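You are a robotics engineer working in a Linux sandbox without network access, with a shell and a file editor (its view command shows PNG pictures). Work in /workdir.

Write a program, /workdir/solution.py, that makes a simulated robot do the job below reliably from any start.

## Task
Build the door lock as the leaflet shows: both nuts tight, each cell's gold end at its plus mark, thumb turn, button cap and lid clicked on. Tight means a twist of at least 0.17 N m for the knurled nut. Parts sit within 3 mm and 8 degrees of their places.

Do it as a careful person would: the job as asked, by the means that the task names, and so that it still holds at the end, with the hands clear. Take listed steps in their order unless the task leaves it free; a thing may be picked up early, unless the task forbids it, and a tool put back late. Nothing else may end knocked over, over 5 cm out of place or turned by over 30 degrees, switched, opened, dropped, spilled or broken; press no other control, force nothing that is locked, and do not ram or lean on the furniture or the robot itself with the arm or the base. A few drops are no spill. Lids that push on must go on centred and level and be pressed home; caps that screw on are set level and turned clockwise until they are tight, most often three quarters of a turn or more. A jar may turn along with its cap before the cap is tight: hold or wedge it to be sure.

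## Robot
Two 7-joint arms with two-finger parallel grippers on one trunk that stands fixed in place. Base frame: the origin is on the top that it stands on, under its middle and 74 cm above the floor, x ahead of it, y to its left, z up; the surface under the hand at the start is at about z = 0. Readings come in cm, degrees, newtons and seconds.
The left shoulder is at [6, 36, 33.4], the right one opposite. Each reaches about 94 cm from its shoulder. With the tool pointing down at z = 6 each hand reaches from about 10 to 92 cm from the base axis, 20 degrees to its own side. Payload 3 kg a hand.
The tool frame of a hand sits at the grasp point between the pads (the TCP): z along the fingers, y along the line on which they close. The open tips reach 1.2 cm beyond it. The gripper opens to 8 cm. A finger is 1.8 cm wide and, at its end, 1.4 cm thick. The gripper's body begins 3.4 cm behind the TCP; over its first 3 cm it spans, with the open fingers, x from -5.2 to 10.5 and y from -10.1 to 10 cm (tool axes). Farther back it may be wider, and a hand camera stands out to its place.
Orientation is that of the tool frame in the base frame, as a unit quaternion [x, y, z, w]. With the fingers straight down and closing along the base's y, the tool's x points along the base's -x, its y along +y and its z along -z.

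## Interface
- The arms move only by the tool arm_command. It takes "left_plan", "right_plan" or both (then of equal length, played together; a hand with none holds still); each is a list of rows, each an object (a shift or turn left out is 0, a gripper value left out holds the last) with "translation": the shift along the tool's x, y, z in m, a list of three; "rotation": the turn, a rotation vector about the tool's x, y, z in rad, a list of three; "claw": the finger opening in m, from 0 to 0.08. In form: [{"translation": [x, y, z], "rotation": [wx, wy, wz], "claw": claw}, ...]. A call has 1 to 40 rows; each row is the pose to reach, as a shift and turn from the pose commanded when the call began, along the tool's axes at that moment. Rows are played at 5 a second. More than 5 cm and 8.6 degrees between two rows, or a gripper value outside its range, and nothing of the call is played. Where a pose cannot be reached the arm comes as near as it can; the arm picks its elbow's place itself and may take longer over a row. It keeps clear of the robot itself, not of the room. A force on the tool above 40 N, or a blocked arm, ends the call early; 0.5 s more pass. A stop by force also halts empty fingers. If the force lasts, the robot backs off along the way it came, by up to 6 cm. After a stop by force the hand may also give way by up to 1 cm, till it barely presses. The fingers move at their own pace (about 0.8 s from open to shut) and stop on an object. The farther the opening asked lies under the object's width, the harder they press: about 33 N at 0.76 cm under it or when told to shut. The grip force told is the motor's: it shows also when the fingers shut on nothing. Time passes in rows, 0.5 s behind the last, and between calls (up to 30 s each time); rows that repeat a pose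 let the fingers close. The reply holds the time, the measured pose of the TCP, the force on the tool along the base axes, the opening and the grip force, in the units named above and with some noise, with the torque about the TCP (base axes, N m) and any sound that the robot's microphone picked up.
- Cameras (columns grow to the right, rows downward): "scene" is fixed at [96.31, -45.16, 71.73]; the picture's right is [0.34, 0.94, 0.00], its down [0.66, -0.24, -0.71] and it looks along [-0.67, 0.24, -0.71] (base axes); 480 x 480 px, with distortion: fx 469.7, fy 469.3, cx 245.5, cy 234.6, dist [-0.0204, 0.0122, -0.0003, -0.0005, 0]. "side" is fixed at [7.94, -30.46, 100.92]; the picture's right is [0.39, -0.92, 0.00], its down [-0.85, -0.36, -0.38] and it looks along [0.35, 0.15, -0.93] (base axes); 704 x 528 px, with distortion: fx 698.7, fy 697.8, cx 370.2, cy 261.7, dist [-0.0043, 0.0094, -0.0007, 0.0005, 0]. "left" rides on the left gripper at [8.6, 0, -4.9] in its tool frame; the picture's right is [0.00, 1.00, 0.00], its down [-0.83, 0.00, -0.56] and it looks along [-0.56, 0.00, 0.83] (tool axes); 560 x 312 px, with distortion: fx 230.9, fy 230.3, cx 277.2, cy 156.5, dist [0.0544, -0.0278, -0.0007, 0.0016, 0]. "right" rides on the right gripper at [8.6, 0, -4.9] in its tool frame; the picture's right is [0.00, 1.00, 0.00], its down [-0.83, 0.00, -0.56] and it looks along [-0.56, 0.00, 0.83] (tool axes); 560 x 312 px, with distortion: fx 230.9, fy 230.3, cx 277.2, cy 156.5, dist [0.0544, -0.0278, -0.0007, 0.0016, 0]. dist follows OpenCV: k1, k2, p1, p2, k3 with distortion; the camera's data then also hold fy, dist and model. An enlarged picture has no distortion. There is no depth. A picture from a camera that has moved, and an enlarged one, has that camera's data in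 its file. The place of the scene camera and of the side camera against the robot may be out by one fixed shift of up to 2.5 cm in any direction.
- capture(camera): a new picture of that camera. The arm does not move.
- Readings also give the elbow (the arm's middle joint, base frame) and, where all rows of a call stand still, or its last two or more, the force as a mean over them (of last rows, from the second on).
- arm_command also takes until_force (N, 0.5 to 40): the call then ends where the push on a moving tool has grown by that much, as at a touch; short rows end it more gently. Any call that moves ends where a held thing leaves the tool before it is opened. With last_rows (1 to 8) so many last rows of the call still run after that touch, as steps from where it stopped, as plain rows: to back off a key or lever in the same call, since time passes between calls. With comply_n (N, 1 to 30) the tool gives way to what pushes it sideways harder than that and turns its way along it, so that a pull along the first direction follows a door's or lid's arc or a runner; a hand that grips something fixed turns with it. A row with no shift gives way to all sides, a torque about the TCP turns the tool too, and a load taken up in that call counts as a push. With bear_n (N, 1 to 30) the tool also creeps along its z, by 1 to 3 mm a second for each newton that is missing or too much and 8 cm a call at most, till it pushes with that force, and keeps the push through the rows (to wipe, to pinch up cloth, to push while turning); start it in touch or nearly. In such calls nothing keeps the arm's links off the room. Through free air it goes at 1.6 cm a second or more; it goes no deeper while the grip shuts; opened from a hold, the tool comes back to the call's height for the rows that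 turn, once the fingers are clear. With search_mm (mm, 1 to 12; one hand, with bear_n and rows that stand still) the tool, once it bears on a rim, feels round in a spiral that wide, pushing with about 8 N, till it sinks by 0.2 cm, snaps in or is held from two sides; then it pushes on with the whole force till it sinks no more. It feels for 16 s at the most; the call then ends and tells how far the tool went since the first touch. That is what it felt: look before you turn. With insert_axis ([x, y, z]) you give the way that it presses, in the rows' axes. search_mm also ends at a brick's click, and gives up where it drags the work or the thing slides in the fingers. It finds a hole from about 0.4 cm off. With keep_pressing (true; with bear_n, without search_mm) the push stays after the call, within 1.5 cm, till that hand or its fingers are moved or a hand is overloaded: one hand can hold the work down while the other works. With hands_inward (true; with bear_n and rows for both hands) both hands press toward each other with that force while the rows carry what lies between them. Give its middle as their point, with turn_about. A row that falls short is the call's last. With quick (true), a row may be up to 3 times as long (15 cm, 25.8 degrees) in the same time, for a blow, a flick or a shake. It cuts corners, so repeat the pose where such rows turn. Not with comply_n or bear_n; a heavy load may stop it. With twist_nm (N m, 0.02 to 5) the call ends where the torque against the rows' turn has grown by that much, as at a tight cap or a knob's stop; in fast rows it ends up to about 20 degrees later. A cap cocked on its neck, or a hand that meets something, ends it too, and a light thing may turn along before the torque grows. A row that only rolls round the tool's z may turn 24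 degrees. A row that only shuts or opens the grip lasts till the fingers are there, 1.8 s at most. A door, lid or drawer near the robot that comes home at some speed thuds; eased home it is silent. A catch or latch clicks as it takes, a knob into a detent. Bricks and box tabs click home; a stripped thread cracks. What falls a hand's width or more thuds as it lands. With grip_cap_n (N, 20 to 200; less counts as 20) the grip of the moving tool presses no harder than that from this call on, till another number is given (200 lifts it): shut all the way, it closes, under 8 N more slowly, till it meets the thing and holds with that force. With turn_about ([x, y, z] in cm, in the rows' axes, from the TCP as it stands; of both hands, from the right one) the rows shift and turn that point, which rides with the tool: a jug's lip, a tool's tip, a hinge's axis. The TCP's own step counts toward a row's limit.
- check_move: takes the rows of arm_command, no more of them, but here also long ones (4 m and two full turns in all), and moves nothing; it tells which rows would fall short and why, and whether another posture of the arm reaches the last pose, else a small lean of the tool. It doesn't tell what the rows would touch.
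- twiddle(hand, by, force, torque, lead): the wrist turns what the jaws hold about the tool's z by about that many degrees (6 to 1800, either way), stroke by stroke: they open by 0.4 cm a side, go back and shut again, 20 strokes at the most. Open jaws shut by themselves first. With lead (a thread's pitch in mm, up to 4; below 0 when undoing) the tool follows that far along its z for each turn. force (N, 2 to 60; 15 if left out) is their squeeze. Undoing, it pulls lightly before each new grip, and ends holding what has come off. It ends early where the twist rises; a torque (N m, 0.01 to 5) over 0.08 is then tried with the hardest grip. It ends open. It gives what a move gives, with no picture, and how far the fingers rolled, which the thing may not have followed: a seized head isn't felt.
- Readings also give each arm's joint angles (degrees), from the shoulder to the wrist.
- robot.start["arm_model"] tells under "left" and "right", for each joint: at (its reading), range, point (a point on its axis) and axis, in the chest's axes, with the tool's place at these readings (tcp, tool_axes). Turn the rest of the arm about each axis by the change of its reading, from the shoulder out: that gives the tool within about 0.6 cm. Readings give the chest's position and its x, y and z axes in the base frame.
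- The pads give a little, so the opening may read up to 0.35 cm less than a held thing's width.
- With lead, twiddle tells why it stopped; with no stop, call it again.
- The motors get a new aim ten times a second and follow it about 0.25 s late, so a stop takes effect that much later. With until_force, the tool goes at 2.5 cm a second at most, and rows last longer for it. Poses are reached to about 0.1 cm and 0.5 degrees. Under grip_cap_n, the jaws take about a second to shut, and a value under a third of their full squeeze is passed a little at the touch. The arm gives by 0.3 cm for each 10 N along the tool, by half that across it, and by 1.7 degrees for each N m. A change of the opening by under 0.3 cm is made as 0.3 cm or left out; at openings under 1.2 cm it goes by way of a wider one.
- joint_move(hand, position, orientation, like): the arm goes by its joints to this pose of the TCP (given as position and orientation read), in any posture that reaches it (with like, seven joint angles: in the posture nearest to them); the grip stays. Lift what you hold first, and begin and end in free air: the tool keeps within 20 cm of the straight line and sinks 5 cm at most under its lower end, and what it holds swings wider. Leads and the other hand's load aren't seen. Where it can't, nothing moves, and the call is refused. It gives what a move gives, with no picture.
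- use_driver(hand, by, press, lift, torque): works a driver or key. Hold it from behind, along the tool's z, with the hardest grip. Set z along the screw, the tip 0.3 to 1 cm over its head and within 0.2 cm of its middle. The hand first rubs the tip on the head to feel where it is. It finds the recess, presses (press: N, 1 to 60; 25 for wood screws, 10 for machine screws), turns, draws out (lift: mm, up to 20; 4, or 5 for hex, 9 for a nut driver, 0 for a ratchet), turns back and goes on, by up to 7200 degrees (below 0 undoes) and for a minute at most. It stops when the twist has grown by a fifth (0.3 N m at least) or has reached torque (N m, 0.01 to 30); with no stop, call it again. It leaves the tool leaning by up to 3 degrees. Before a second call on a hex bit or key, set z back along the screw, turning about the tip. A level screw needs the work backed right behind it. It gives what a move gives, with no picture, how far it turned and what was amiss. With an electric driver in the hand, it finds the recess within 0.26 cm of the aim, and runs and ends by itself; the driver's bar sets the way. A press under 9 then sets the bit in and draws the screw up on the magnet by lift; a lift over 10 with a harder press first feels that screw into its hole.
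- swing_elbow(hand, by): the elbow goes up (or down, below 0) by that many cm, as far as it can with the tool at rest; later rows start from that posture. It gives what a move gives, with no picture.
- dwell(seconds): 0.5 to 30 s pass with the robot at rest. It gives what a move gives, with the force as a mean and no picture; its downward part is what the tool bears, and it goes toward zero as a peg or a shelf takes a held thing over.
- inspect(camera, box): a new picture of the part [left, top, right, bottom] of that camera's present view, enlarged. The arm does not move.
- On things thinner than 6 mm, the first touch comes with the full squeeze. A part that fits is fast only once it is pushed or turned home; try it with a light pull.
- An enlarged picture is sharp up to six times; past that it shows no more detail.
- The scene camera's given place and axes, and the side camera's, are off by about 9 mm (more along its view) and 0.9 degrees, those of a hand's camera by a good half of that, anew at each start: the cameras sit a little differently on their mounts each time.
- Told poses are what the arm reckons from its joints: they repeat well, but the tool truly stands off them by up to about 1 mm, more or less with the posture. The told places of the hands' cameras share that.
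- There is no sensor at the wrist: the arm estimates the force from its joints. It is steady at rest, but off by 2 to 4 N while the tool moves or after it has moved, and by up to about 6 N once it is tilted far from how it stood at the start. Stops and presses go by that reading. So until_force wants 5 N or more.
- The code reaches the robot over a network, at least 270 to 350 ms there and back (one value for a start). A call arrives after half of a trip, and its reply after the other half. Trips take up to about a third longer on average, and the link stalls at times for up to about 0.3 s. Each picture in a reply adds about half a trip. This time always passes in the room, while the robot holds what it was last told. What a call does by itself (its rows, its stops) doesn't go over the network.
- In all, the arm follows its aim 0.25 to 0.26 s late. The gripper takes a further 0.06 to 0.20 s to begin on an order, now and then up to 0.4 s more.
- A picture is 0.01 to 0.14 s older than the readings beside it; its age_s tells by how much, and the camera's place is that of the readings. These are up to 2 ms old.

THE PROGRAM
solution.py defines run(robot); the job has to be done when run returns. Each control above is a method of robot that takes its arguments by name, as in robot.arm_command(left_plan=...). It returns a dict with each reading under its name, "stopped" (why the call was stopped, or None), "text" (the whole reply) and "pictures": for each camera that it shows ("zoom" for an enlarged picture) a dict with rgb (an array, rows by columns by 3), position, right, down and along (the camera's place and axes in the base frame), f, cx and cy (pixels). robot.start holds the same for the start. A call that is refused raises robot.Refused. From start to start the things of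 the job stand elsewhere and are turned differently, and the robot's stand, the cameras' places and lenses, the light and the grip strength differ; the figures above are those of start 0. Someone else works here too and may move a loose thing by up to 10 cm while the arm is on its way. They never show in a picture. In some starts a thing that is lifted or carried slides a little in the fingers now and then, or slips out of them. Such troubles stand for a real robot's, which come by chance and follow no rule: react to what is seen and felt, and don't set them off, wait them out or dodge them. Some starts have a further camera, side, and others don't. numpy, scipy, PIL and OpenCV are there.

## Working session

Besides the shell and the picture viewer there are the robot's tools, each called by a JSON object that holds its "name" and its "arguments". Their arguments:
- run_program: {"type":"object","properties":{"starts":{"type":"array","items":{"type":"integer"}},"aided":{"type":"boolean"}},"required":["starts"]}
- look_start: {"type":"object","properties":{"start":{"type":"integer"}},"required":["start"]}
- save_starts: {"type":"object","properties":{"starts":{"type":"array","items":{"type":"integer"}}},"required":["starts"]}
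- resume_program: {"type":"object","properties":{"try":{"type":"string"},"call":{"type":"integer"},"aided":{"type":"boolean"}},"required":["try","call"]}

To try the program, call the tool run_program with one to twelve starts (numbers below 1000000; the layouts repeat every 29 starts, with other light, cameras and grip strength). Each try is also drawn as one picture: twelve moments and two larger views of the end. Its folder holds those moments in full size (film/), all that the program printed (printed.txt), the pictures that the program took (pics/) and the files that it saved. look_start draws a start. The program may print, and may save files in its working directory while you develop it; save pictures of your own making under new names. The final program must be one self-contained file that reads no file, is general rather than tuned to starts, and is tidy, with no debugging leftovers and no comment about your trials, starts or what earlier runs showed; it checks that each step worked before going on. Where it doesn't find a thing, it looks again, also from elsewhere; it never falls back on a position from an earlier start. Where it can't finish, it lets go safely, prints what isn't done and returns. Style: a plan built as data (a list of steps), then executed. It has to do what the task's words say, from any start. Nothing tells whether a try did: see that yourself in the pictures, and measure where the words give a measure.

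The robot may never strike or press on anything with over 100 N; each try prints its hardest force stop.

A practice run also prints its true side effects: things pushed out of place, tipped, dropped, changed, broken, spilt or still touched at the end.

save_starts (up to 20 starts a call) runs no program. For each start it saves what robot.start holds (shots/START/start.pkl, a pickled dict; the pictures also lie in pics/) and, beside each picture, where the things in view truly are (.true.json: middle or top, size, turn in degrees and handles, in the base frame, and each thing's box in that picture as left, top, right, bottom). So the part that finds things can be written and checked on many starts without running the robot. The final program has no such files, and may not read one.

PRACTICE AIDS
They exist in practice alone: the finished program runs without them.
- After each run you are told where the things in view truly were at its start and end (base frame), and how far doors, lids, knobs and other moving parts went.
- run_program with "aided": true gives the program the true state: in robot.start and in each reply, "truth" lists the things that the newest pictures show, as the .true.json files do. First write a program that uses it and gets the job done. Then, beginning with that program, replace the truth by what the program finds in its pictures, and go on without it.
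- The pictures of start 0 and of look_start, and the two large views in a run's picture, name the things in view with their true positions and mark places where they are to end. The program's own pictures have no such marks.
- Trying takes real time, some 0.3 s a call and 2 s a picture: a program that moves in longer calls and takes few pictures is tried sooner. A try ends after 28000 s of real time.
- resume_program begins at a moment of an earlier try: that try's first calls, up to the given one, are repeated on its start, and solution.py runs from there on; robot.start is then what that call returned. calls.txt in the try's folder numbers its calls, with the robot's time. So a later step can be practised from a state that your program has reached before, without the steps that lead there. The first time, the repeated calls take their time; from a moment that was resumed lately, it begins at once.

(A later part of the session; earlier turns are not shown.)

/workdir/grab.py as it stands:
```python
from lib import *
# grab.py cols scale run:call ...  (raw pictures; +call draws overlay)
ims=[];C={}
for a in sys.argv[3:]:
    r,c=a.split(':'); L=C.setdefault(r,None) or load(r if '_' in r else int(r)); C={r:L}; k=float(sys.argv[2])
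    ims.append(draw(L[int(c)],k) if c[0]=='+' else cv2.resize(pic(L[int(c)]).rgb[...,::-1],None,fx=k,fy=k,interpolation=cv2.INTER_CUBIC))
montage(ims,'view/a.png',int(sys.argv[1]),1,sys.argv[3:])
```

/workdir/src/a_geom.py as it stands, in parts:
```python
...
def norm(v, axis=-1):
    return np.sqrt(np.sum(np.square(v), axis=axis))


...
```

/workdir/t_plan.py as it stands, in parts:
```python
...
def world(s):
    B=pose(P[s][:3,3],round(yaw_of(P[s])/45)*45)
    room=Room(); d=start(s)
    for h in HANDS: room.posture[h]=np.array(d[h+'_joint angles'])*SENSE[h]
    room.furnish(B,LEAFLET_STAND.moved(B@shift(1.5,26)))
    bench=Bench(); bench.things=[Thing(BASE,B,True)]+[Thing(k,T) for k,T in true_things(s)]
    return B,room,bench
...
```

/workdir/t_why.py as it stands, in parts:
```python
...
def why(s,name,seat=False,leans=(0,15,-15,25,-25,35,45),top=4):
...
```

```bash
cd /workdir; cat ed.py; show(){ awk -F: -v a=$2 -v b=$3 '$1>=a && $1<=b' runs/$1/trace.txt | cut -c1-${4:-260}; echo ----; }; show 030_start7 425 440 200; show 030_start7 495 506 900; show 030_start2 256 268 900
```

```text
def sub(f,a,b,n=1):
    f='/workdir/'+f; s=open(f).read(); assert s.count(a)>=1,(f,a); open(f,'w').write(s.replace(a,b) if n==0 else s.replace(a,b,n))
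def span(f,a,b,new):
    f='/workdir/'+f; s=open(f).read(); i=s.index(a); j=s.index(b,i) if b else len(s); open(f,'w').write(s[:i]+new+s[j:])
425: in hand [-0.25 0.01 0.08 -0.00 0.01 -0.00] 0.71 [-0.07 -0.01 -0.07 -0.55 4.78 0.14] 0.92 1.22
426: host [-0.03 -0.10 -0.09 0.00 0.00 -0.03] 0.78
427: over seat [0.22 -0.12 0.06 0.47 -0.17 0.43] [-0.60 -2.10 2.10]
428: down True [-0.10 -0.24 1.73] [0.90 1.00 2.00] FALSE [0.04 0.26 -1.79] 2 tilt 0
429: slid False [-0.05 -0.27 1.73] [-0.70 -0.80 7.10]
430: down True [-0.06 -0.25 1.73] [1.40 -0.80 3.00] FALSE [-0.06 0.26 -1.79] 2 tilt 0
431: slid False [0.03 -0.42 1.71] [-1.80 -1.80 4.90]
432: down True [0.12 -0.43 1.70] [0.90 -1.70 1.60] FALSE [-0.16 0.36 -1.79] 2 tilt 1
433: slid False [-0.38 -0.12 1.71] [0.50 0.00 4.40]
434: down True [-0.37 -0.17 1.70] [1.60 -0.30 2.80] FALSE [0.24 0.16 -1.79] 2 tilt 0
435: slid False [0.02 -0.25 1.70] [0.80 -3.00 5.90]
436: down True [0.09 -0.18 1.71] [0.30 -2.10 1.70] FALSE [-0.16 0.16 -1.79] 2 tilt 1
437: slid False [-0.34 -0.22 1.71] [2.40 0.50 7.40]
438: down True [-0.32 -0.30 1.73] [0.10 -1.10 1.70] FALSE [0.24 0.26 -1.79] 2 tilt 1
439:    !! trouble: it does not go into its seat
----
495: near [-0.04 0.00 -0.07 -0.02 0.00 0.08] 0.92 TRUE [0.03 -0.08 -0.12] 1 tilt 0
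497: grip [0.08 0.04 0.01 0.08 0.10 0.08] 3.58 4.20 [27.10]
504: BIAS -0.18 0.08
505:    !! trouble: the right hand did not get where it was sent right hand out of reach, approached as far as the arm can: row 12 (row 12: the arm would meet the robot's body; short by 0.4 cm and 0.0 degrees) | stops so far: 2, the hardest at 98 N {'right_position': [29.48, -20.84, 14.3], 'right_force': [-0.4, 0.6, -3.0], 'right_joint angles': [-103.5, 37.3, 119.2, 173.8, -54.2, 40.5, -134.6]}
----
256:   hit buzzer 0.00 1.09
257: examine buzzer [18.70 -31.07 0.00] 0.00 0 ['0:0.93/1.12', '90:0.38/0.44', '90:0.42/0.49', '90:0.35/0.40', '90:0.46/0.53', '90:0.49/0.58', '90:0.48/0.55', '90:0.39/0.45', '90:0.42/0.49', '90:0.38/0.43', '90:0.42/0.48', '90:0.46/0.54', '90:0.46/0.54', '90:0.30/0.34', '90:0.28/0.32', '90:0.28/0.22', '90:0.33/0.28', '90:0.44/0.50', '90:0.49/0.56', '90:0.52/0.61', '90:0.41/0.47', '90:0.30/0.27', '90:0.36/0.36', '90:0.44/0.49', '90:0.28/0.31', '180:0.93/1.09'] TRUE [0.10 0.17 -0.05] 5 tilt 0
257: == buzzer relay left 19.33 1.40 15.00 452.50
263: examine buzzer [18.80 -31.23 0.00] -164.77 0 ['0:0.98/1.18', '90:0.72/0.84', '90:0.70/0.83', '90:0.46/0.45', '90:0.46/0.46', '90:0.41/0.40', '90:0.72/0.84', '90:0.76/0.89', '90:0.75/0.89', '90:0.48/0.40', '90:0.46/0.40', '90:0.42/0.36', '90:0.67/0.79', '180:1.00/1.18'] TRUE [0.12 0.09 -0.05] 7 tilt 0
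265: examine buzzer [18.82 -31.31 0.00] -163.50 0 ['0:0.99/1.19', '90:0.71/0.79', '90:0.62/0.69', '90:0.55/0.46', '90:0.63/0.55', '90:0.52/0.42', '90:0.58/0.66', '90:0.65/0.76', '90:0.55/0.64', '90:0.28/0.25', '90:0.58/0.55', '90:0.55/0.54', '90:0.66/0.73', '180:0.99/1.17'] TRUE [0.11 0.08 -0.05] -7 tilt 0
266: near [0.03 0.01 -0.08 -0.00 0.01 0.72] 1.00 TRUE [0.08 0.06 -0.13] -6 tilt 0
267:    !! trouble: the left hand did not get where it was sent left hand out of reach, approached as far as the arm can: row 5 (row 5: the arm would meet the robot's body; short by 0.7 cm and 1.0 degrees) {'left_position': [18.43, -28.5, 2.91], 'left_force': [2.0, 0.2, -1.5], 'left_joint angles': [68.9, 44.9, 8.8, 100.8, 15.5, 34.8, -99.8]}
----
```

```bash
cd /workdir && show(){ awk -F: -v a=$2 -v b=$3 '$1>=a && $1<=b' runs/$1/trace.txt | grep -v "hit\|station" | cut -c1-${4:-260}; echo ----; }; show 030_start2 504 530 230;  show 030_start2 556 572 200; show 030_start2 590 630 230; show 030_start2 715 790 230
```

```text
504:    >> joint_move thud stopped (left hand): the held thing left the tool; the commanded pose is now the measured one
504:    !! trouble: the left arm was stopped on its way
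505: DROPPED large gear [62.17 13.58 12.88] [([59.2, 8.5, 0.3], 124)]
510: examine large gear [58.98 8.39 0.00] 0.00 128 ['0:0.23/0.16', '0:0.24/0.17', '0:0.10/0.04', '90:0.31/0.20', '90:0.23/0.12', '90:0.25/0.15', '90:0.25/0.15', '90:0.18/0.10', '90:0.15/0.08', '90:0.33/0.18', '90:0.29/0.16', '90:0
510: == large gear righting right 8.21 3.10 0.00 963.50
521: examine large gear [58.92 8.62 0.00] 85.99 128 ['128:0.85/0.74', '128:0.17/0.12', '128:0.15/0.09', '128:0.18/0.11', '128:0.24/0.13', '128:0.25/0.15', '128:0.18/0.10', '128:0.24/0.13', '128:0.24/0.14', '128:0.23/0.13', '128:0.
523: examine large gear [59.07 8.63 0.00] 85.65 None ['128:0.62/0.34', '128:0.62/0.34', '128:0.21/0.10', '128:0.20/0.11', '128:0.22/0.12', '128:0.23/0.13', '128:0.20/0.11', '128:0.23/0.13', '128:0.19/0.11', '128:0.17/0.09', '128:0
523:    !! trouble: it does not lie as it did
527: examine large gear [58.94 8.70 0.00] 0.00 128 ['0:0.28/0.24', '0:0.27/0.23', '0:0.14/0.07', '90:0.27/0.19', '90:0.22/0.14', '90:0.22/0.13', '90:0.18/0.12', '90:0.24/0.13', '90:0.16/0.07', '90:0.26/0.13', '90:0.26/0.15', '90:0
527: == large gear righting left 8.75 3.10 0.00 998.10
----
560: examine large gear [34.40 17.22 0.00] -88.54 0 ['0:0.60/0.62', '0:0.59/0.60', '0:0.10/0.05', '90:0.32/0.26', '90:0.23/0.18', '90:0.24/0.15', '90:0.25/0.14', '90:0.23/0.14', '90:0.28/0.17', '90:0.
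562: examine large gear [34.45 17.23 0.00] -88.81 0 ['0:0.87/0.94', '90:0.36/0.26', '90:0.28/0.20', '90:0.19/0.09', '90:0.23/0.12', '90:0.25/0.16', '90:0.24/0.12', '90:0.26/0.20', '90:0.22/0.16', '90:
563: near [0.01 0.01 -0.05 -0.00 0.00 -0.29] 0.87 TRUE [-0.03 0.07 -0.05] -5 tilt 0
565: grip [-0.00 -0.03 -0.03 0.24 0.09 0.10] 1.40 1.70 [24.40]
568:    !! trouble: joint_move was refused: it found no way there; nothing moved
567: REFUSED joint_move joint_move was refused: it found no way there; nothing moved [29.64 -12.84 12.86] [12.79 25.44 47.40 131.33 -8.09 28.71 8.40]
568:    !! trouble: joint_move was refused: it found no way there; nothing moved
567: REFUSED joint_move joint_move was refused: it found no way there; nothing moved [31.09 -21.32 12.86] [25.25 36.23 41.00 112.17 -18.19 38.49 45.12]
568:    !! trouble: joint_move was refused: it found no way there; nothing moved
567: REFUSED joint_move joint_move was refused: it found no way there; nothing moved [31.47 -28.00 12.86] [37.22 45.83 37.92 92.25 -33.18 53.65 87.00]
570:    !! trouble: joint_move was refused: it found no way there; nothing moved
569: REFUSED joint_move joint_move was refused: it found no way there; nothing moved [37.45 -0.44 12.86] [2.45 12.41 43.67 144.93 -4.80 20.78 -45.37]
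570:    !! trouble: joint_move was refused: it found no way there; nothing moved
569: REFUSED joint_move joint_move was refused: it found no way there; nothing moved [39.41 3.21 12.86] [27.75 8.46 16.07 143.70 -4.94 28.25 -57.00]
571:    !! trouble: joint_move was refused: it found no way there; nothing moved
570: REFUSED joint_move joint_move was refused: it found no way there; nothing moved [36.70 -3.77 12.90] [-2.44 17.60 49.95 145.97 -5.65 9.42 12.27]
571:    !! trouble: joint_move was refused: it found no way there; nothing moved
570: REFUSED joint_move joint_move was refused: it found no way there; nothing moved [36.60 -1.75 12.90] [36.36 9.71 13.88 143.34 28.45 22.80 35.85]
572: in hand [-0.05 0.00 0.05 -0.00 -0.01 -0.02] 0.75 [-0.06 0.00 0.06 -0.01 -0.34 -0.09] 0.76 1.40
----
590:    >> joint_move thud stopped (left hand): the held thing left the tool; the commanded pose is now the measured one
590:    !! trouble: the left arm was stopped on its way
591: DROPPED large gear [40.08 1.57 13.12] [([42.6, -2.2, 0.3], 124)]
596: examine large gear [42.65 -2.04 0.00] 167.02 None ['128:0.43/0.34', '128:0.36/0.26', '128:0.27/0.17', '128:0.19/0.11', '128:0.29/0.16', '128:0.29/0.15', '128:0.29/0.15', '128:0.30/0.15', '128:0.20/0.11', '128:0.30/0.17', '128
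599: examine large gear [56.30 -39.78 0.00] -91.09 None ['128:0.66/0.32', '128:0.24/0.11', '128:0.17/0.07', '128:0.14/0.06', '128:0.15/0.06', '128:0.09/0.04', '128:0.08/0.03', '128:0.12/0.04', '128:0.09/0.03', '128:0.08/0.03', '12
600: examine large gear [56.48 -44.11 0.00] -91.71 None ['128:0.55/0.28', '128:0.19/0.10', '128:0.15/0.07', '128:0.05/0.02', '128:0.07/0.03', '128:0.08/0.03', '128:0.10/0.04', '128:0.14/0.06', '128:0.16/0.08', '128:0.06/0.02', '12
601: examine large gear [56.33 -37.76 0.00] -87.69 None ['128:0.46/0.24', '128:0.21/0.09', '128:0.19/0.07', '128:0.15/0.06', '128:0.15/0.06', '128:0.09/0.04', '128:0.09/0.03', '128:0.11/0.04', '128:0.10/0.04', '128:0.05/0.02', '12
602: examine large gear [56.35 -42.17 0.00] -84.97 None ['128:0.64/0.32', '128:0.25/0.11', '128:0.15/0.06', '128:0.15/0.06', '128:0.13/0.05', '128:0.03/0.01', '128:0.08/0.03', '128:0.15/0.05', '128:0.12/0.05', '128:0.09/0.04', '12
603: examine large gear [42.71 -2.68 0.00] 0.00 128 ['0:0.14/0.10', '0:0.21/0.18', '0:0.08/0.04', '90:0.12/0.08', '90:0.12/0.08', '90:0.07/0.04', '90:0.14/0.08', '90:0.19/0.10', '90:0.27/0.14', '90:0.23/0.14', '90:0.21/0.12', '90:
603: == large gear righting right 12.79 3.10 24.00 1143.00
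606:    !! trouble: joint_move was refused: it found no way there; nothing moved
605: REFUSED joint_move joint_move was refused: it found no way there; nothing moved [4.35 -64.32 65.63] [-93.74 -59.95 -2.16 128.80 5.58 77.64 -22.87]
611: examine large gear [42.40 -2.38 0.00] 175.86 None ['128:0.57/0.31', '128:0.48/0.31', '128:0.23/0.11', '128:0.24/0.11', '128:0.25/0.12', '128:0.27/0.13', '128:0.27/0.13', '128:0.28/0.14', '128:0.27/0.14', '128:0.23/0.11', '128
612: examine large gear [42.96 -0.40 0.00] -158.79 128 ['90:0.19/0.13', '90:0.17/0.12', '90:0.32/0.14', '90:0.25/0.13', '90:0.16/0.09', '90:0.14/0.09', '90:0.19/0.11', '90:0.20/0.10', '90:0.23/0.11', '90:0.15/0.08', '90:0.22/0.11'
612:    !! trouble: it does not lie as it did
612: == large gear righting left 14.67 3.10 24.00 1167.20
622: examine large gear [42.47 -2.04 0.00] -178.59 128 ['128:0.76/0.44', '128:0.36/0.20', '128:0.20/0.09', '128:0.27/0.12', '128:0.27/0.14', '128:0.24/0.12', '128:0.21/0.12', '128:0.27/0.14', '128:0.26/0.13', '128:0.27/0.13', '128
623: examine large gear [42.57 -2.17 0.00] -179.14 128 ['128:0.77/0.45', '128:0.25/0.14', '128:0.24/0.11', '128:0.26/0.11', '128:0.31/0.13', '128:0.23/0.11', '128:0.20/0.11', '128:0.26/0.13', '128:0.28/0.13', '128:0.26/0.12', '128
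625: examine large gear [42.58 -2.17 0.00] -178.96 None ['128:0.77/0.32', '128:0.77/0.33', '128:0.28/0.11', '128:0.25/0.12', '128:0.19/0.08', '128:0.25/0.11', '128:0.32/0.15', '128:0.33/0.16', '128:0.39/0.18', '128:0.34/0.13', '12
625:    !! trouble: it does not lie as it did
630: examine large gear [42.52 -1.43 0.00] -28.59 None ['90:0.23/0.17', '90:0.34/0.23', '90:0.23/0.15', '90:0.23/0.15', '90:0.19/0.12', '90:0.20/0.13', '90:0.27/0.17', '90:0.37/0.25', '90:0.25/0.15', '90:0.21/0.14', '90:0.29/0.19'
----
720: examine large gear [42.27 -2.04 0.00] 0.00 128 ['0:0.15/0.10', '0:0.18/0.11', '0:0.16/0.07', '90:0.23/0.13', '90:0.21/0.12', '90:0.28/0.16', '90:0.18/0.10', '90:0.17/0.10', '90:0.20/0.11', '90:0.23/0.12', '90:0.27/0.14', '90:
720: == large gear righting left 18.00 3.10 24.00 1359.30
726: examine large gear [42.63 -2.35 0.00] -178.81 None ['128:0.62/0.33', '128:0.47/0.27', '128:0.20/0.10', '128:0.26/0.11', '128:0.29/0.13', '128:0.32/0.13', '128:0.27/0.12', '128:0.30/0.13', '128:0.27/0.13', '128:0.28/0.12', '12
727: examine large gear [42.37 -0.64 0.00] -178.60 None ['90:0.19/0.14', '90:0.20/0.13', '90:0.21/0.11', '90:0.24/0.11', '90:0.20/0.09', '90:0.16/0.09', '90:0.12/0.07', '90:0.16/0.09', '90:0.24/0.12', '90:0.25/0.13', '90:0.22/0.10
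728: examine large gear [42.50 -2.94 0.00] 0.00 None ['0:0.28/0.17', '0:0.33/0.20', '90:0.25/0.15', '90:0.39/0.21', '90:0.31/0.18', '90:0.22/0.11', '90:0.28/0.11', '90:0.23/0.10', '90:0.27/0.12', '90:0.26/0.11', '90:0.23/0.11', '9
728:    !! trouble: it does not lie as it did
732: examine large gear [42.74 -2.79 0.00] 0.00 None ['0:0.25/0.15', '0:0.26/0.16', '90:0.33/0.24', '90:0.27/0.17', '90:0.32/0.20', '90:0.26/0.17', '90:0.22/0.11', '90:0.17/0.11', '90:0.25/0.15', '90:0.28/0.18', '90:0.28/0.18', '9
733: examine large gear [42.14 -1.69 0.00] -12.39 128 ['90:0.33/0.21', '90:0.26/0.16', '90:0.23/0.15', '90:0.29/0.18', '90:0.24/0.15', '90:0.25/0.17', '90:0.36/0.26', '90:0.28/0.19', '90:0.29/0.17', '90:0.31/0.18', '90:0.13/0.08',
733: == large gear righting right 17.66 3.10 24.00 1379.90
743: examine large gear [42.52 -2.24 0.00] -179.18 None ['128:0.56/0.32', '128:0.26/0.16', '128:0.21/0.10', '128:0.19/0.09', '128:0.29/0.14', '128:0.27/0.13', '128:0.19/0.09', '128:0.31/0.15', '128:0.24/0.12', '128:0.26/0.13', '12
744: examine large gear [42.32 -0.44 0.00] 176.25 None ['90:0.20/0.17', '90:0.18/0.13', '90:0.21/0.10', '90:0.27/0.12', '90:0.21/0.10', '90:0.18/0.10', '90:0.14/0.07', '90:0.13/0.08', '90:0.22/0.11', '90:0.24/0.13', '90:0.18/0.09'
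745: examine large gear [42.38 -2.84 0.00] 0.00 None ['0:0.28/0.20', '0:0.29/0.21', '90:0.28/0.19', '90:0.31/0.20', '90:0.27/0.15', '90:0.28/0.17', '90:0.22/0.12', '90:0.25/0.11', '90:0.13/0.09', '90:0.34/0.17', '90:0.31/0.16', '9
745:    !! trouble: it does not lie as it did
748: examine large gear [42.66 -2.27 0.00] 175.12 128 ['128:0.75/0.64', '128:0.33/0.27', '128:0.21/0.15', '128:0.19/0.11', '128:0.26/0.17', '128:0.28/0.20', '128:0.31/0.23', '128:0.26/0.21', '128:0.20/0.15', '128:0.20/0.13', '128:
748: == large gear righting left 22.00 3.10 24.00 1412.70
758: examine large gear [42.57 -2.29 0.00] -178.66 None ['128:0.60/0.32', '128:0.26/0.15', '128:0.20/0.10', '128:0.23/0.10', '128:0.31/0.14', '128:0.33/0.15', '128:0.23/0.12', '128:0.35/0.16', '128:0.28/0.13', '128:0.30/0.14', '12
759: examine large gear [42.42 -0.60 0.00] 175.36 128 ['90:0.20/0.15', '90:0.20/0.13', '90:0.23/0.12', '90:0.29/0.12', '90:0.21/0.10', '90:0.17/0.10', '90:0.16/0.09', '90:0.16/0.08', '90:0.20/0.09', '90:0.26/0.14', '90:0.21/0.09',
759:    !! trouble: it does not lie as it did
759: == large gear righting right 22.20 3.10 24.00 1434.10
768: examine large gear [42.58 -2.18 0.00] -178.17 None ['128:0.53/0.30', '128:0.28/0.17', '128:0.20/0.09', '128:0.23/0.11', '128:0.22/0.11', '128:0.25/0.13', '128:0.20/0.11', '128:0.28/0.14', '128:0.26/0.14', '128:0.24/0.12', '12
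769: examine large gear [42.31 -0.43 0.00] 175.20 None ['90:0.19/0.14', '90:0.17/0.12', '90:0.21/0.13', '90:0.31/0.12', '90:0.20/0.10', '90:0.17/0.09', '90:0.17/0.10', '90:0.09/0.05', '90:0.19/0.10', '90:0.28/0.16', '90:0.23/0.12'
770: examine large gear [42.43 -2.83 0.00] 0.00 None ['0:0.32/0.22', '0:0.34/0.22', '90:0.23/0.14', '90:0.23/0.14', '90:0.22/0.12', '90:0.22/0.14', '90:0.23/0.12', '90:0.25/0.12', '90:0.25/0.11', '90:0.38/0.19', '90:0.23/0.12', '9
770:    !! trouble: it does not lie as it did
773: examine large gear [42.68 -2.77 0.00] 0.00 128 ['0:0.26/0.18', '0:0.24/0.17', '0:0.21/0.12', '90:0.29/0.21', '90:0.18/0.11', '90:0.28/0.18', '90:0.20/0.14', '90:0.29/0.13', '90:0.15/0.10', '90:0.22/0.13', '90:0.21/0.14', '90:
773: == large gear righting right 12.24 3.10 40.00 1466.50
777: examine large gear [42.61 -2.30 0.00] -178.23 128 ['128:0.89/0.74', '128:0.89/0.73', '128:0.24/0.13', '128:0.16/0.09', '128:0.18/0.09', '128:0.17/0.09', '128:0.25/0.13', '128:0.17/0.10', '128:0.20/0.11', '128:0.20/0.11', '128
779: examine large gear [42.59 -2.25 0.00] -178.77 128 ['128:0.33/0.27', '128:0.70/0.60', '128:0.19/0.12', '128:0.15/0.10', '128:0.18/0.12', '128:0.23/0.19', '128:0.40/0.34', '128:0.28/0.21', '128:0.25/0.18', '128:0.15/0.09', '128
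780: near [-0.01 0.13 -0.02 -0.00 0.00 -4.43] 0.48 FALSE [-0.09 -0.78 1.43] -2 tilt 124
782: grip [-0.03 -0.04 -0.01 0.10 0.05 0.01] 2.76 3.10 [24.80]
785: in hand [-0.10 -0.03 0.19 0.00 -0.00 0.94] 0.52 [0.05 -0.06 -0.07 0.25 4.64 0.24] 0.43 2.76
787: set down [-0.03 0.04 -0.11] [1.90 -1.20 1.50]
----
```

```bash
cd /workdir && python grab.py 3 0.8 030_start2:+523 030_start2:+611 030_start2:+625 030_start2:+726 030_start2:+743 030_start2:+758 && sed -n '/^def likeness/,$p' src/e_vision.py; sed -n 1,40p src/e_vision.py
```

```text
def likeness(picture, kind, at):
    """How well the colours show this kind at about this pose."""
    near = np.array([*at[:2, 3], yaw_of(at)]) + 0.15 * np.array(list(itertools.product((-1, 0, 1), (-1, 0, 1), [0])))
    return match(picture, kind, near, at[2, 3]).max()


def marks_shown(picture, kind, at):
    """How many of the holes and dots that a kind turns to the camera stand out there, less those that do not."""
    count = 0
    for mark in placed([s for s in kind.solids if s.facing is not None and not s.colour], at):
        middle = mark.points.mean(0)
        toward = picture.at[:3, 3] - middle
        if toward @ mark.facing > 0.4 * norm(toward):
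            inner, outer = (np.median(sample(picture.light, picture.project(middle + scale * (mark.points - middle))[None]).sum(-1))
                            for scale in (0.5, 1.6))
            count += 1 if abs(np.log((inner + 0.003) / (outer + 0.003))) > 0.35 else -1
    return count


def identify(view, kinds, guess):
    """Which of the kinds the view shows at about the guess, and its level pose; None if it shows none of them.

    The kind and pose that account for the most edges win; the first kind, at the guess, has a start.
    """
    picture, found = view[0], []
    for kind in kinds:
        slack = 0.05 if kind.part is kind else 4
        best = 0
        for start in [guess] * (kind is kinds[0]) + [at for _, at in spot(picture, kind, guess[:3, 3], 1.5, z=guess[2, 3])]:
            for doubt in kind.doubts:
                at, edges = fit([view], kind.solids, start @ doubt, (0.8, 0.8, 0.03 + slack / 40, slack, slack, 8), 0.5)
                colours, count = likeness(picture, kind, at) + 0.2, len(outline(picture, kind.solids, at, view[1])[0])
                best = max(best, edges * colours)
                LAST.append((kind, edges, edges * colours, at, count))
                if edges > 0.8 or (edges * colours > (0.6 if kind.part in (BUZZER, TURN) else 0.38)
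                                   and edges > (0.55 if kind.radius < 3 else 0.4)):
                    expected = kind is kinds[0] and abs(wrap(yaw_of(at) - yaw_of(guess), kind.period)) < 30
                    yaw = yaw_of(guess) + wrap(yaw_of(at) - yaw_of(guess), kind.period)
                    weight = count * (edges - 0.5 + 0.07 * expected) * colours * 1.5 ** np.sign(marks_shown(picture, kind, at))
                    found.append((weight, kind, pose((*at[:2, 3], guess[2, 3]), yaw)))
            if best > 0.75:
                break
    return max(found, key=lambda item: item[0])[1:] if found else None


LAST = []


# ---------------------------------------------------------------- how a hand's camera sits on its mount

def mount_by_fingers(picture, opening, mount=None):
    """The camera's offset from its told pose that lays the fingers on their edges in the picture."""
    tool, marks = picture.tool, finger_marks(opening)
    if mount is None:
        offsets = np.stack(np.mgrid[-1.6:1.6:33j, -1.6:1.6:33j, -2.6:2.6:27j], -1).reshape(-1, 1, 3)
        picture.at, tones = tool @ MOUNT, tone(picture.light)
        points, normals = (a[::3] for a in outline(picture, marks, tool, []))
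        uv = picture.pixels(apply(inv(MOUNT), points) - offsets)
        rise = norm(sample(tones, uv + 1.5 * normals) - sample(tones, uv - 1.5 * normals))
        pads, backs = (picture.pixels(apply(inv(MOUNT), np.vstack([(m.points + m.points.mean(0)) / 2 for m in marks[k::2]]))
                                      - offsets) for k in (0, 1))
        contrast = sample(tones[..., 1], backs).min(1) - sample(tones[..., 1], pads).max(1)
        mount = shift(*offsets[(np.minimum(rise, 4).mean(1) + np.minimum(contrast, 2) / 2).argmax(), 0])
    picture.at = tool @ MOUNT @ mount
    seen, found = fit([(picture, [])], marks, tool, (1, 1, 1, 0.01, 0.01, 2), 0.15)
    return inv(MOUNT) @ inv(seen) @ picture.at, found


def mount_by_base(picture, base):
    """The camera's offset with its tilt and height set right, given the pose in which it sees the base."""
    fingers = shift(*apply(picture.tool, [0.9, 0, 0.3]))
    level = pose(yaw=yaw_of(base)) @ inv(base)
    level[:3, 3] = 0
    right = fingers @ level @ inv(fingers)
    sight = (fingers - picture.at)[:3, 3]
    return inv(picture.tool @ MOUNT) @ shift(*-sight / sight[2] * (right @ base)[2, 3]) @ right @ picture.at


# ---------------------------------------------------------------- finding things by their colours
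# A colour is a range of brightness, red and blue (logs, against green), all taken against the table top's colour.
# The table top itself is greener in shadow and paler where it shines.

COLOURS = {
    'black': ((-9, -1.05), (-0.35, 0.3), (-0.3, 0.3)),
    'dark': ((-9, -0.3), (-0.35, 0.3), (-0.3, 0.3)),
    'grey': ((-0.9, 0.3), (0.0, 0.2), (0.1, 0.3)),
    'steel': ((-0.85, 0.9), (0.02, 0.22), (0.03, 0.26)),
    'white': ((-0.15, 0.9), (0.08, 0.24), (-0.02, 0.18)),
    'paper': ((-0.9, 0.9), (0.08, 0.26), (-0.05, 0.18)),
    'gold': ((-1.7, 0.8), (0.12, 0.48), (-1.6, -0.14)),
    'wood': ((-0.9, 0.5), (0.24, 0.55), (-0.5, -0.12)),
    'orange': ((-1.9, 0.5), (0.5, 1.5), (-2.2, -0.35)),
    'red': ((-1.4, 0.3), (0.5, 1.9), (-0.25, 0.2)),
    'teal': ((-1.4, 0.2), (-1.4, -0.3), (0.05, 0.35)),
    'blue': ((-1.8, 0.2), (-1.3, -0.1), (0.45, 1.2)),
    'board': ((-2.3, -0.15), (-1.7, -0.12), (-0.8, 0.0)),
}
TABLE_PALENESS = ((-1.5, -0.8, -0.3, 0, 0.35), (-0.1, -0.065, -0.035, 0, 0.07))


def shade(picture, colour):
    """How well each pixel has this colour, from 0 to 1."""
    if not picture.shades:
        logs = np.log(cv2.GaussianBlur(picture.rgb.astype(np.float32), (0, 0), 0.6) + 4)
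        few = logs[::3, ::3].reshape(-1, 3)
        green = few[:, 1] - (few[:, 0] + few[:, 2]) / 2
        top = few[(green > 0.07) & (green < 0.3) & (few[:, 1] > 4.2)]
        logs -= np.median(top, axis=0) if len(top) > 0.03 * len(few) else np.log([150, 172, 152])
        light, red, blue = logs.mean(2), logs[..., 0] - logs[..., 1], logs[..., 2] - logs[..., 1]
        glare = picture.shades['glare'] = ((picture.rgb[..., 0].astype(np.float32) - 228) / 12).clip(0, 1)
        picture.shades['tones'] = light, red, blue
        dark = np.clip(-light, 0, 1.5)
        pale = (red + blue) / 2 - np.interp(light, *TABLE_PALENESS)
        picture.shades['table'] = np.min([(0.07 - pale) / 0.03, (pale + 0.09 + 0.08 * dark) / 0.04, (light + 1.4) / 0.4,
                                          (0.12 + 0.06 * dark - np.abs(red - blue + 0.015)) / 0.04, (0.48 - light) / 0.1,
                                          1 - glare], axis=0).clip(0, 1)
```

View /workdir/view/a.png

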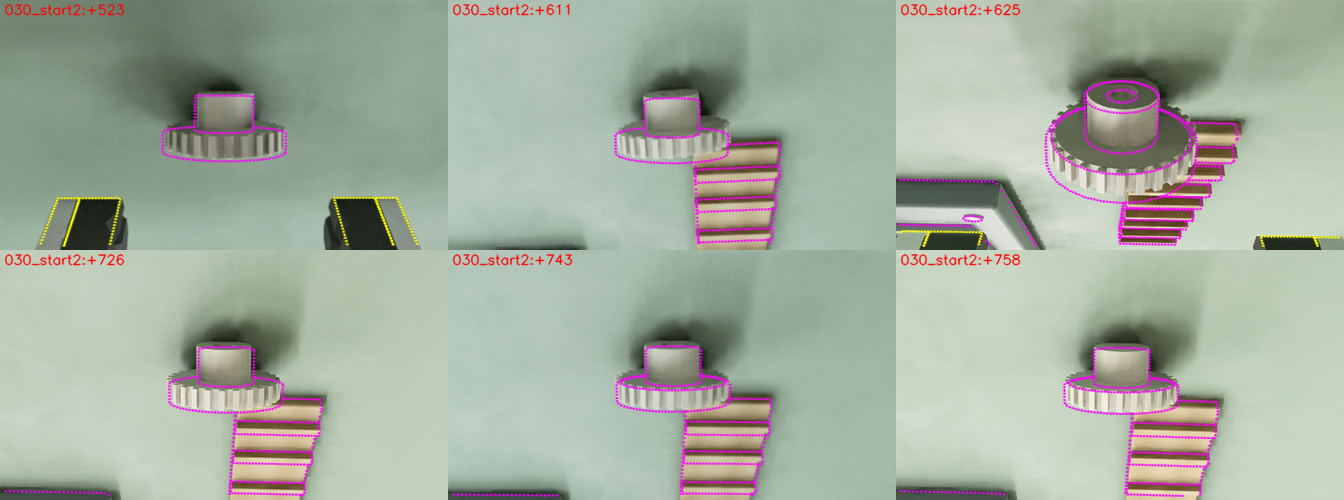

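```bash
cd /workdir && cat src/b_arm.py | sed -n 1,137p; tail -12 runs/030_start22/trace.txt | cut -c1-220; cat exp/resume.py
```

```text
# ---------------------------------------------------------------- the arms
# Joint angles are kept in the right arm's sense; the left arm reads its roll joints the other way.

HANDS = ('left', 'right')
OTHER = {'left': 'right', 'right': 'left'}
SHOULDER = {'left': np.array([6.0, 36.0, 33.4]), 'right': np.array([6.0, -36.0, 33.4])}
SENSE = {'left': np.array([-1, 1, -1, 1, -1, 1, -1.0]), 'right': np.ones(7)}
MIRROR = {'left': np.array([1, -1, 1.0]), 'right': np.ones(3)}
JOINT_RANGE = np.array([[-164, 164], [-99, 99], [-164, 164], [6, 174], [-164, 164], [-33, 179], [-209, 119.0]])
LIMITS = {h: np.sort(JOINT_RANGE * SENSE[h][:, None], axis=1) for h in HANDS}
LINKS = np.array([[0, 0, 0], [0, 0, 0], [0, 0, 31.6], [8.25, 0, 0], [-8.25, 0, 38.4], [0, 0, 0], [-8.8, 0, 0]])
AXES = (2, 1, 2, 1, 2, 1, 2)
TOOL_LENGTH = 20.7
POINTING_DOWN = turn(y=180)
MOUNT = shift(8.6, 0, -4.9) @ turn(y=-34.2) @ turn(z=90)
TIP = 1.2
EMPTY_HAND = 4.0
CLEAR_HEIGHT = 14.0

# Spheres (x, y, z, radius) that cover each link in its own frame; the last list is in the tool frame.
LINK_SPHERES = [
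    [(0, -7.3, 0, 5.8), (0, -3, 0, 5.8), (0, -4, -7, 5.6), (0, -1, -12.5, 5.6), (0, 0, -17, 5.8)],
    [(0, 7.3, 0, 5.8), (0, 3, 0, 5.8), (0, 4, 7, 5.6), (0, 1, 12.5, 5.6), (0, 0, 17, 5.8)],
    [(0, 0, -10, 5.8), (3, 2, -4.5, 5.8), (8.25, 6, 0, 5.5), (8.25, 2, 0, 5.7)],
    [(0, -2, 0, 5.7), (0, -6, 0, 5.5), (-5.2, -2, 4.5, 5.8), (-8.25, 0, 10, 5.8)],
    [(0, 0, -23, 5.8), (0, 3, -18.5, 5.3), (0, 6.5, -14, 3.8), (0, 8.3, -10, 3.5), (0, 9.3, -6, 3.7),
     (0, 8.3, 0, 5), (0, 4.5, 0, 5.2)],
    [(0, -0.8, 0, 5.2), (-4.5, 0, -0.5, 5.2), (-8.8, 0, -4, 5), (-8.8, 0, 1, 5)],
    [(0, 0, -13, 5.1), (0, -6, -12.3, 3.4), (0, 0, -7, 3.5), (0, 4, -6.7, 3.3), (0, -4, -6.7, 3.3),
     (0, 7.2, -6.3, 3.1), (0, -7.2, -6.3, 3.1), (0, 7.2, -9.5, 3.1), (0, -7.2, -9.5, 3.1),
     (-3, 0, -6, 2.3), (-3, 0, -9, 2.3), (5.3, 0, -8, 1.5), (8.5, 0, -5.9, 2.3)],
]
SPHERE_LINK = np.concatenate([[k] * len(s) for k, s in enumerate(LINK_SPHERES)])
SPHERES = np.vstack(LINK_SPHERES)
SPHERES[SPHERE_LINK == 6, 2] += TOOL_LENGTH
FOOT_SPHERES = np.array([(0, 0, 10, 5.9), (0.3, 0, 3, 7.2), (-6, 0, 5, 7.5), (-3, 5, -1, 5), (-3, -5, -1, 5),
                         (-10.5, 4.5, 0, 5.8), (-10.5, -4.5, 0, 5.8)])
# The robot keeps a margin between its arms, and stays out of a cylinder (radius, height) round each foot.
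OWN_MARGIN = 2.2
FOOT_ZONE = (10.1, 13.9)
MAST_SPHERES = np.array([(0, 0, 2.5, 5.6), (3, 0, 9.5, 4.4), (-2, 0, 9.5, 4.4), (-7, 0, 9.5, 4.4)]
                        + [(0.23 * (12 - z), 0, z, 2.8) for z in np.arange(14, 76, 3.5)] + [(-17, 0, 85, 13)])
STAND_SPHERES = np.vstack([MAST_SPHERES] + [FOOT_SPHERES + [*SHOULDER[h][:2], 0, 0] for h in HANDS])


def rotations(axis, angles):
    """Rotation matrices about y (axis 1) or z (axis 2)."""
    c, s = np.cos(np.radians(angles)), np.sin(np.radians(angles))
    R = np.zeros(np.shape(angles) + (3, 3))
    i, j = (2, 0) if axis == 1 else (0, 1)
    R[..., axis, axis], R[..., i, i], R[..., j, j], R[..., j, i], R[..., i, j] = 1, c, c, s, -s
    return R


def link_frames(hand, q):
    """Axes (n, 7, 3, 3) and origins (n, 7, 3) of the links for postures q (n, 7)."""
    R, p = np.eye(3), np.tile(SHOULDER[hand], (len(q), 1))
    axes, origins = [], []
    for k in range(7):
        p = p + R @ LINKS[k]
        R = R @ rotations(AXES[k], q[:, k])
        axes.append(R)
        origins.append(p)
    return np.stack(axes, 1), np.stack(origins, 1)


def tool_pose(hand, q):
    R, p = link_frames(hand, np.array([q]))
    T = pose(p[0, 6] + TOOL_LENGTH * R[0, 6, :, 2])
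    T[:3, :3] = R[0, 6]
    return T


def tool_points(hand, q):
    R, p = link_frames(hand, q)
    return p[:, 6] + TOOL_LENGTH * R[:, 6, :, 2]


def tool_at(xyz, yaw=0.0, lean=0.0):
    """The tool pointing down, camera behind it as seen along `yaw`, tips leant toward the camera's side."""
    return pose(xyz, yaw) @ POINTING_DOWN @ turn(y=lean)


def postures(hand, T, step=4.0):
    """All postures that give this tool pose, for rolls of the last joint `step` apart."""
    q7 = np.tile(np.arange(*LIMITS[hand][6], step), 2)
    branch = np.repeat([1, -1], len(q7) // 2)
    R6 = T[:3, :3] @ rotations(2, -q7)
    back = SHOULDER[hand] - (apply(T, [0, 0, -TOOL_LENGTH]) - R6 @ LINKS[6])
    upper, fore = LINKS[2] + LINKS[3], LINKS[4]
    with np.errstate(invalid='ignore'):
        bend = np.arccos((norm(back) ** 2 - upper @ upper - fore @ fore) / (2 * norm(upper) * norm(fore)))
        q4 = np.degrees(bend + np.arctan2(upper[0], upper[2]) - np.arctan2(fore[0], fore[2]))
        v4 = -(rotations(1, -q4) @ upper + fore)
        v6 = np.einsum('nji,nj->ni', R6, back)
        q6 = np.degrees(branch * np.arccos(v4[:, 2] / np.hypot(v6[:, 0], v6[:, 2])) - np.arctan2(v6[:, 0], v6[:, 2]))
    v5 = np.einsum('nij,nj->ni', rotations(1, q6), v6)
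    q5 = np.degrees(np.arctan2(0, v4[:, 0]) - np.arctan2(v5[:, 1], v5[:, 0]))
    R3 = R6 @ rotations(1, -q6) @ rotations(2, -q5) @ rotations(1, -q4)
    q1 = np.degrees(np.arctan2(R3[:, 1, 2], R3[:, 0, 2]))
    q2 = np.degrees(np.arccos(R3[:, 2, 2].clip(-1, 1)))
    q3 = np.degrees(np.arctan2(R3[:, 2, 1], -R3[:, 2, 0]))
    q = np.vstack([np.c_[wrap(np.c_[q1 + flip, sign * q2, q3 + flip, q4, q5, q6]), q7]
                   for sign, flip in ((1, 0), (-1, 180))])
    return q[limit_room(hand, q) > 0]


def limit_room(hand, q):
    return np.minimum(q - LIMITS[hand][:, 0], LIMITS[hand][:, 1] - q).min(-1)


def follow(hand, q, T, steps=4):
    """The postures through which the least joint motion takes the tool straight to T."""
    start = tool_pose(hand, q)
    path = [np.array(q, float)]
    for k in range(1, steps + 1):
        goal, q = between(start, T, k / steps), path[-1].copy()
        for _ in range(3):
            R, p = (a[0] for a in link_frames(hand, q[None]))
            tcp = p[6] + TOOL_LENGTH * R[6, :, 2]
            axes = R[np.arange(7), :, AXES]
            J = np.c_[np.cross(axes, tcp - p), 30 * axes].T
            miss = np.r_[goal[:3, 3] - tcp, 30 * cv2.Rodrigues(goal[:3, :3] @ R[6].T)[0][:, 0]]
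            q += np.degrees(J.T @ np.linalg.solve(J @ J.T + 0.01 * np.eye(6), miss))
        path.append(q)


def between(A, B, share):
    return A @ twist(untwist(inv(A) @ B) * share)


def sphere_centres(hand, q):
    R, p = link_frames(hand, q)
    return np.einsum('nkij,kj->nki', R[:, SPHERE_LINK], SPHERES[:, :3] * MIRROR[hand]) + p[:, SPHERE_LINK]
473: down True [-0.01 0.00 0.41] [1.80 0.80 1.00] TRUE [-0.00 0.05 -0.49] 0 tilt 0
474: slid False [0.00 -0.11 0.40] [-3.20 -0.20 4.10]
475: down True [-0.01 -0.10 0.39] [-2.80 1.30 4.20] TRUE [-0.02 0.15 -0.49] 1 tilt 1
476: slid False [0.26 -0.17 0.39] [-1.80 -0.30 5.90]
477: down True [0.31 -0.18 0.38] [1.60 0.30 0.40] TRUE [-0.32 0.15 -0.49] 1 tilt 0
478: slid False [-0.11 0.26 0.21] [8.90 1.60 1.60]
479: down False [-0.09 0.29 -0.01] [5.30 0.00 3.30] TRUE [0.10 -0.25 -0.09] 0 tilt 0
483: seated [-0.08 -0.06 -0.08 1.67 1.17 0.32] 0.72 1.00 0.57 TRUE [-0.07 -0.03 -0.05] 0 tilt 0
485: station left [6.00 -18.00 0.70] 925.10
486:   hit large gear 0.00 0.81
487: examine large gear [16.16 -25.31 0.00] 0.00 0 ['0:0.88/0.79', '90:0.27/0.21', '90:0.34/0.24', '90:0.25/0.16', '90:0.29/0.17', '90:0.27/0.17', '90:0.31/0.23', '90:0.23/0.17', '90:0.26/0.19', '90:0.26/0.19', '90:0.24/
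490: END cpu 73.98

def _survey(self):
    K={k.name:k for k in (BASE,RACK,*PARTS)}
    self.bench.things=[Thing(K[a].lies[v],np.array(T),f,v>0) for a,T,f,v in S0['things']]
    for h,m in S0['mount'].items(): self.arms[h].mount=np.array(m)
    self.room.furnish(self.base.at,LEAFLET_STAND.moved(np.array(S0['tall']))); self.surveyed=True
    return (1,-1,1,-1)
Station.survey=_survey
_steps=leaflet_steps
def leaflet_steps(ends):
    steps=_steps(ends); done=[a for a,T,f,v in S0['things'] if f][1:]
    return steps[len(done):][:S0['n']]
_run0=run
def run(robot):
    pics={h:robot.capture(camera=h)['pictures'][h] for h in HANDS}
    robot.start=dict(robot.dwell(seconds=0.5),pictures=pics); CALLS[0]=S0['call']+3
    _run0(robot)
```

```bash
cd /workdir && cat > t_y.py <<'E'
from t_why import *
why(22,'large gear',leans=(0,15,-15,25,-25,35,45,53),top=6); why(9,'button cap',leans=(0,15,-15,25,-25,35,45,53),top=6)
for s in (9,22):
    B,room,bench=world(s); print(s,{h:q.tolist() for h,q in room.parked.items()})
    print([(t.kind.name,t.xy.round(1).tolist()) for t in bench.things if norm(t.xy-[6,-36])<24])
E
python t_y.py; python grab.py 2 1.2 030_start22:-1 030_start22:486
```

```text
## 22 large gear [ 16.3 -25.2] 17 
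  -1.0 left g0 lean25 yaw2 | low q[-55, 47, -22, 103, -13, 40, -63] zone-0.3 | high q[-35, 40, -39, 102, 0, 53, -71] 
  -1.0 left g1 lean25 yaw2 | low q[-34, 58, -44, 103, 20, 41, -83] zone-0.3 | high q[-22, 51, -56, 102, 20, 56, -83] 
  -1.7 left g0 lean15 yaw2 | low q[-67, 43, -11, 106, -12, 35, -67] zone-1.0 | high q[-32, 41, -47, 107, 19, 49, -87] 
  -1.7 left g1 lean15 yaw2 | low q[-40, 53, -38, 105, 26, 38, -91] zone-1.0 | high q[-64, 30, -11, 107, -12, 48, -67] 
  -2.5 left g0 lean15 yaw-13 | low q[-57, 46, -21, 103, 3, 41, -63] zone-1.8 | high q[-21, 60, -66, 99, 45, 65, -87] 
  -2.8 left g1 lean0 yaw2 | low q[-56, 46, -25, 107, 32, 34, -103] zone-2.1 other3.5 lim16.0 | high q[-49, 33, -33, 111, 26, 44, -99] other1.8
## 9 button cap [ 19.6 -35.3] 76 
  0.9 right g0 lean53 yaw-44 | low q[71, 70, -62, 158, 75, 103, -37]  | high q[59, 67, -84, 143, 49, 112, -37] 
  -0.5 right g0 lean53 yaw-59 | low q[-138, 80, 53, 162, -69, 81, 71] zone0.2 lim12.4 | high q[52, 72, -86, 147, 53, 117, -37] 
  -0.5 right g0 lean45 yaw-44 | low q[-136, 88, 57, 163, -79, 93, 71] zone0.7 lim10.9 | high q[66, 70, -88, 149, 54, 109, -37] 
  -0.6 right g1 lean45 yaw-44 | low q[-136, 88, 57, 163, -79, 93, 71] zone0.6 lim10.8 | high q[66, 70, -88, 149, 54, 109, -37] 
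  -0.6 right g1 lean53 yaw-59 | low q[-138, 80, 53, 162, -69, 81, 71] zone0.1 lim12.2 | high q[52, 72, -86, 147, 53, 117, -37] 
  -1.2 right g0 lean45 yaw-59 | low q[70, 62, -64, 166, 84, 95, -29] zone-0.4 lim8.3 | high q[59, 69, -89, 152, 56, 109, -33] 
9 {'left': [-30.0, -20.0, 0.0, 85.0, 0.0, 115.0, 0.0], 'right': [-120.0, -20.0, 0.0, 85.0, 0.0, 115.0, 0.0]}
[('bolt', [27.5, -40.6]), ('buzzer', [13.1, -20.5]), ('nut', [19.7, -46.7]), ('button cap', [19.6, -35.3])]
22 {'left': [-30.0, -20.0, 0.0, 85.0, 0.0, 115.0, 0.0], 'right': [-120.0, -20.0, 0.0, 85.0, 0.0, 115.0, 0.0]}
[('bolt', [4.7, -24.1]), ('large gear', [16.3, -25.2]), ('nut', [13.0, -57.7])]
```

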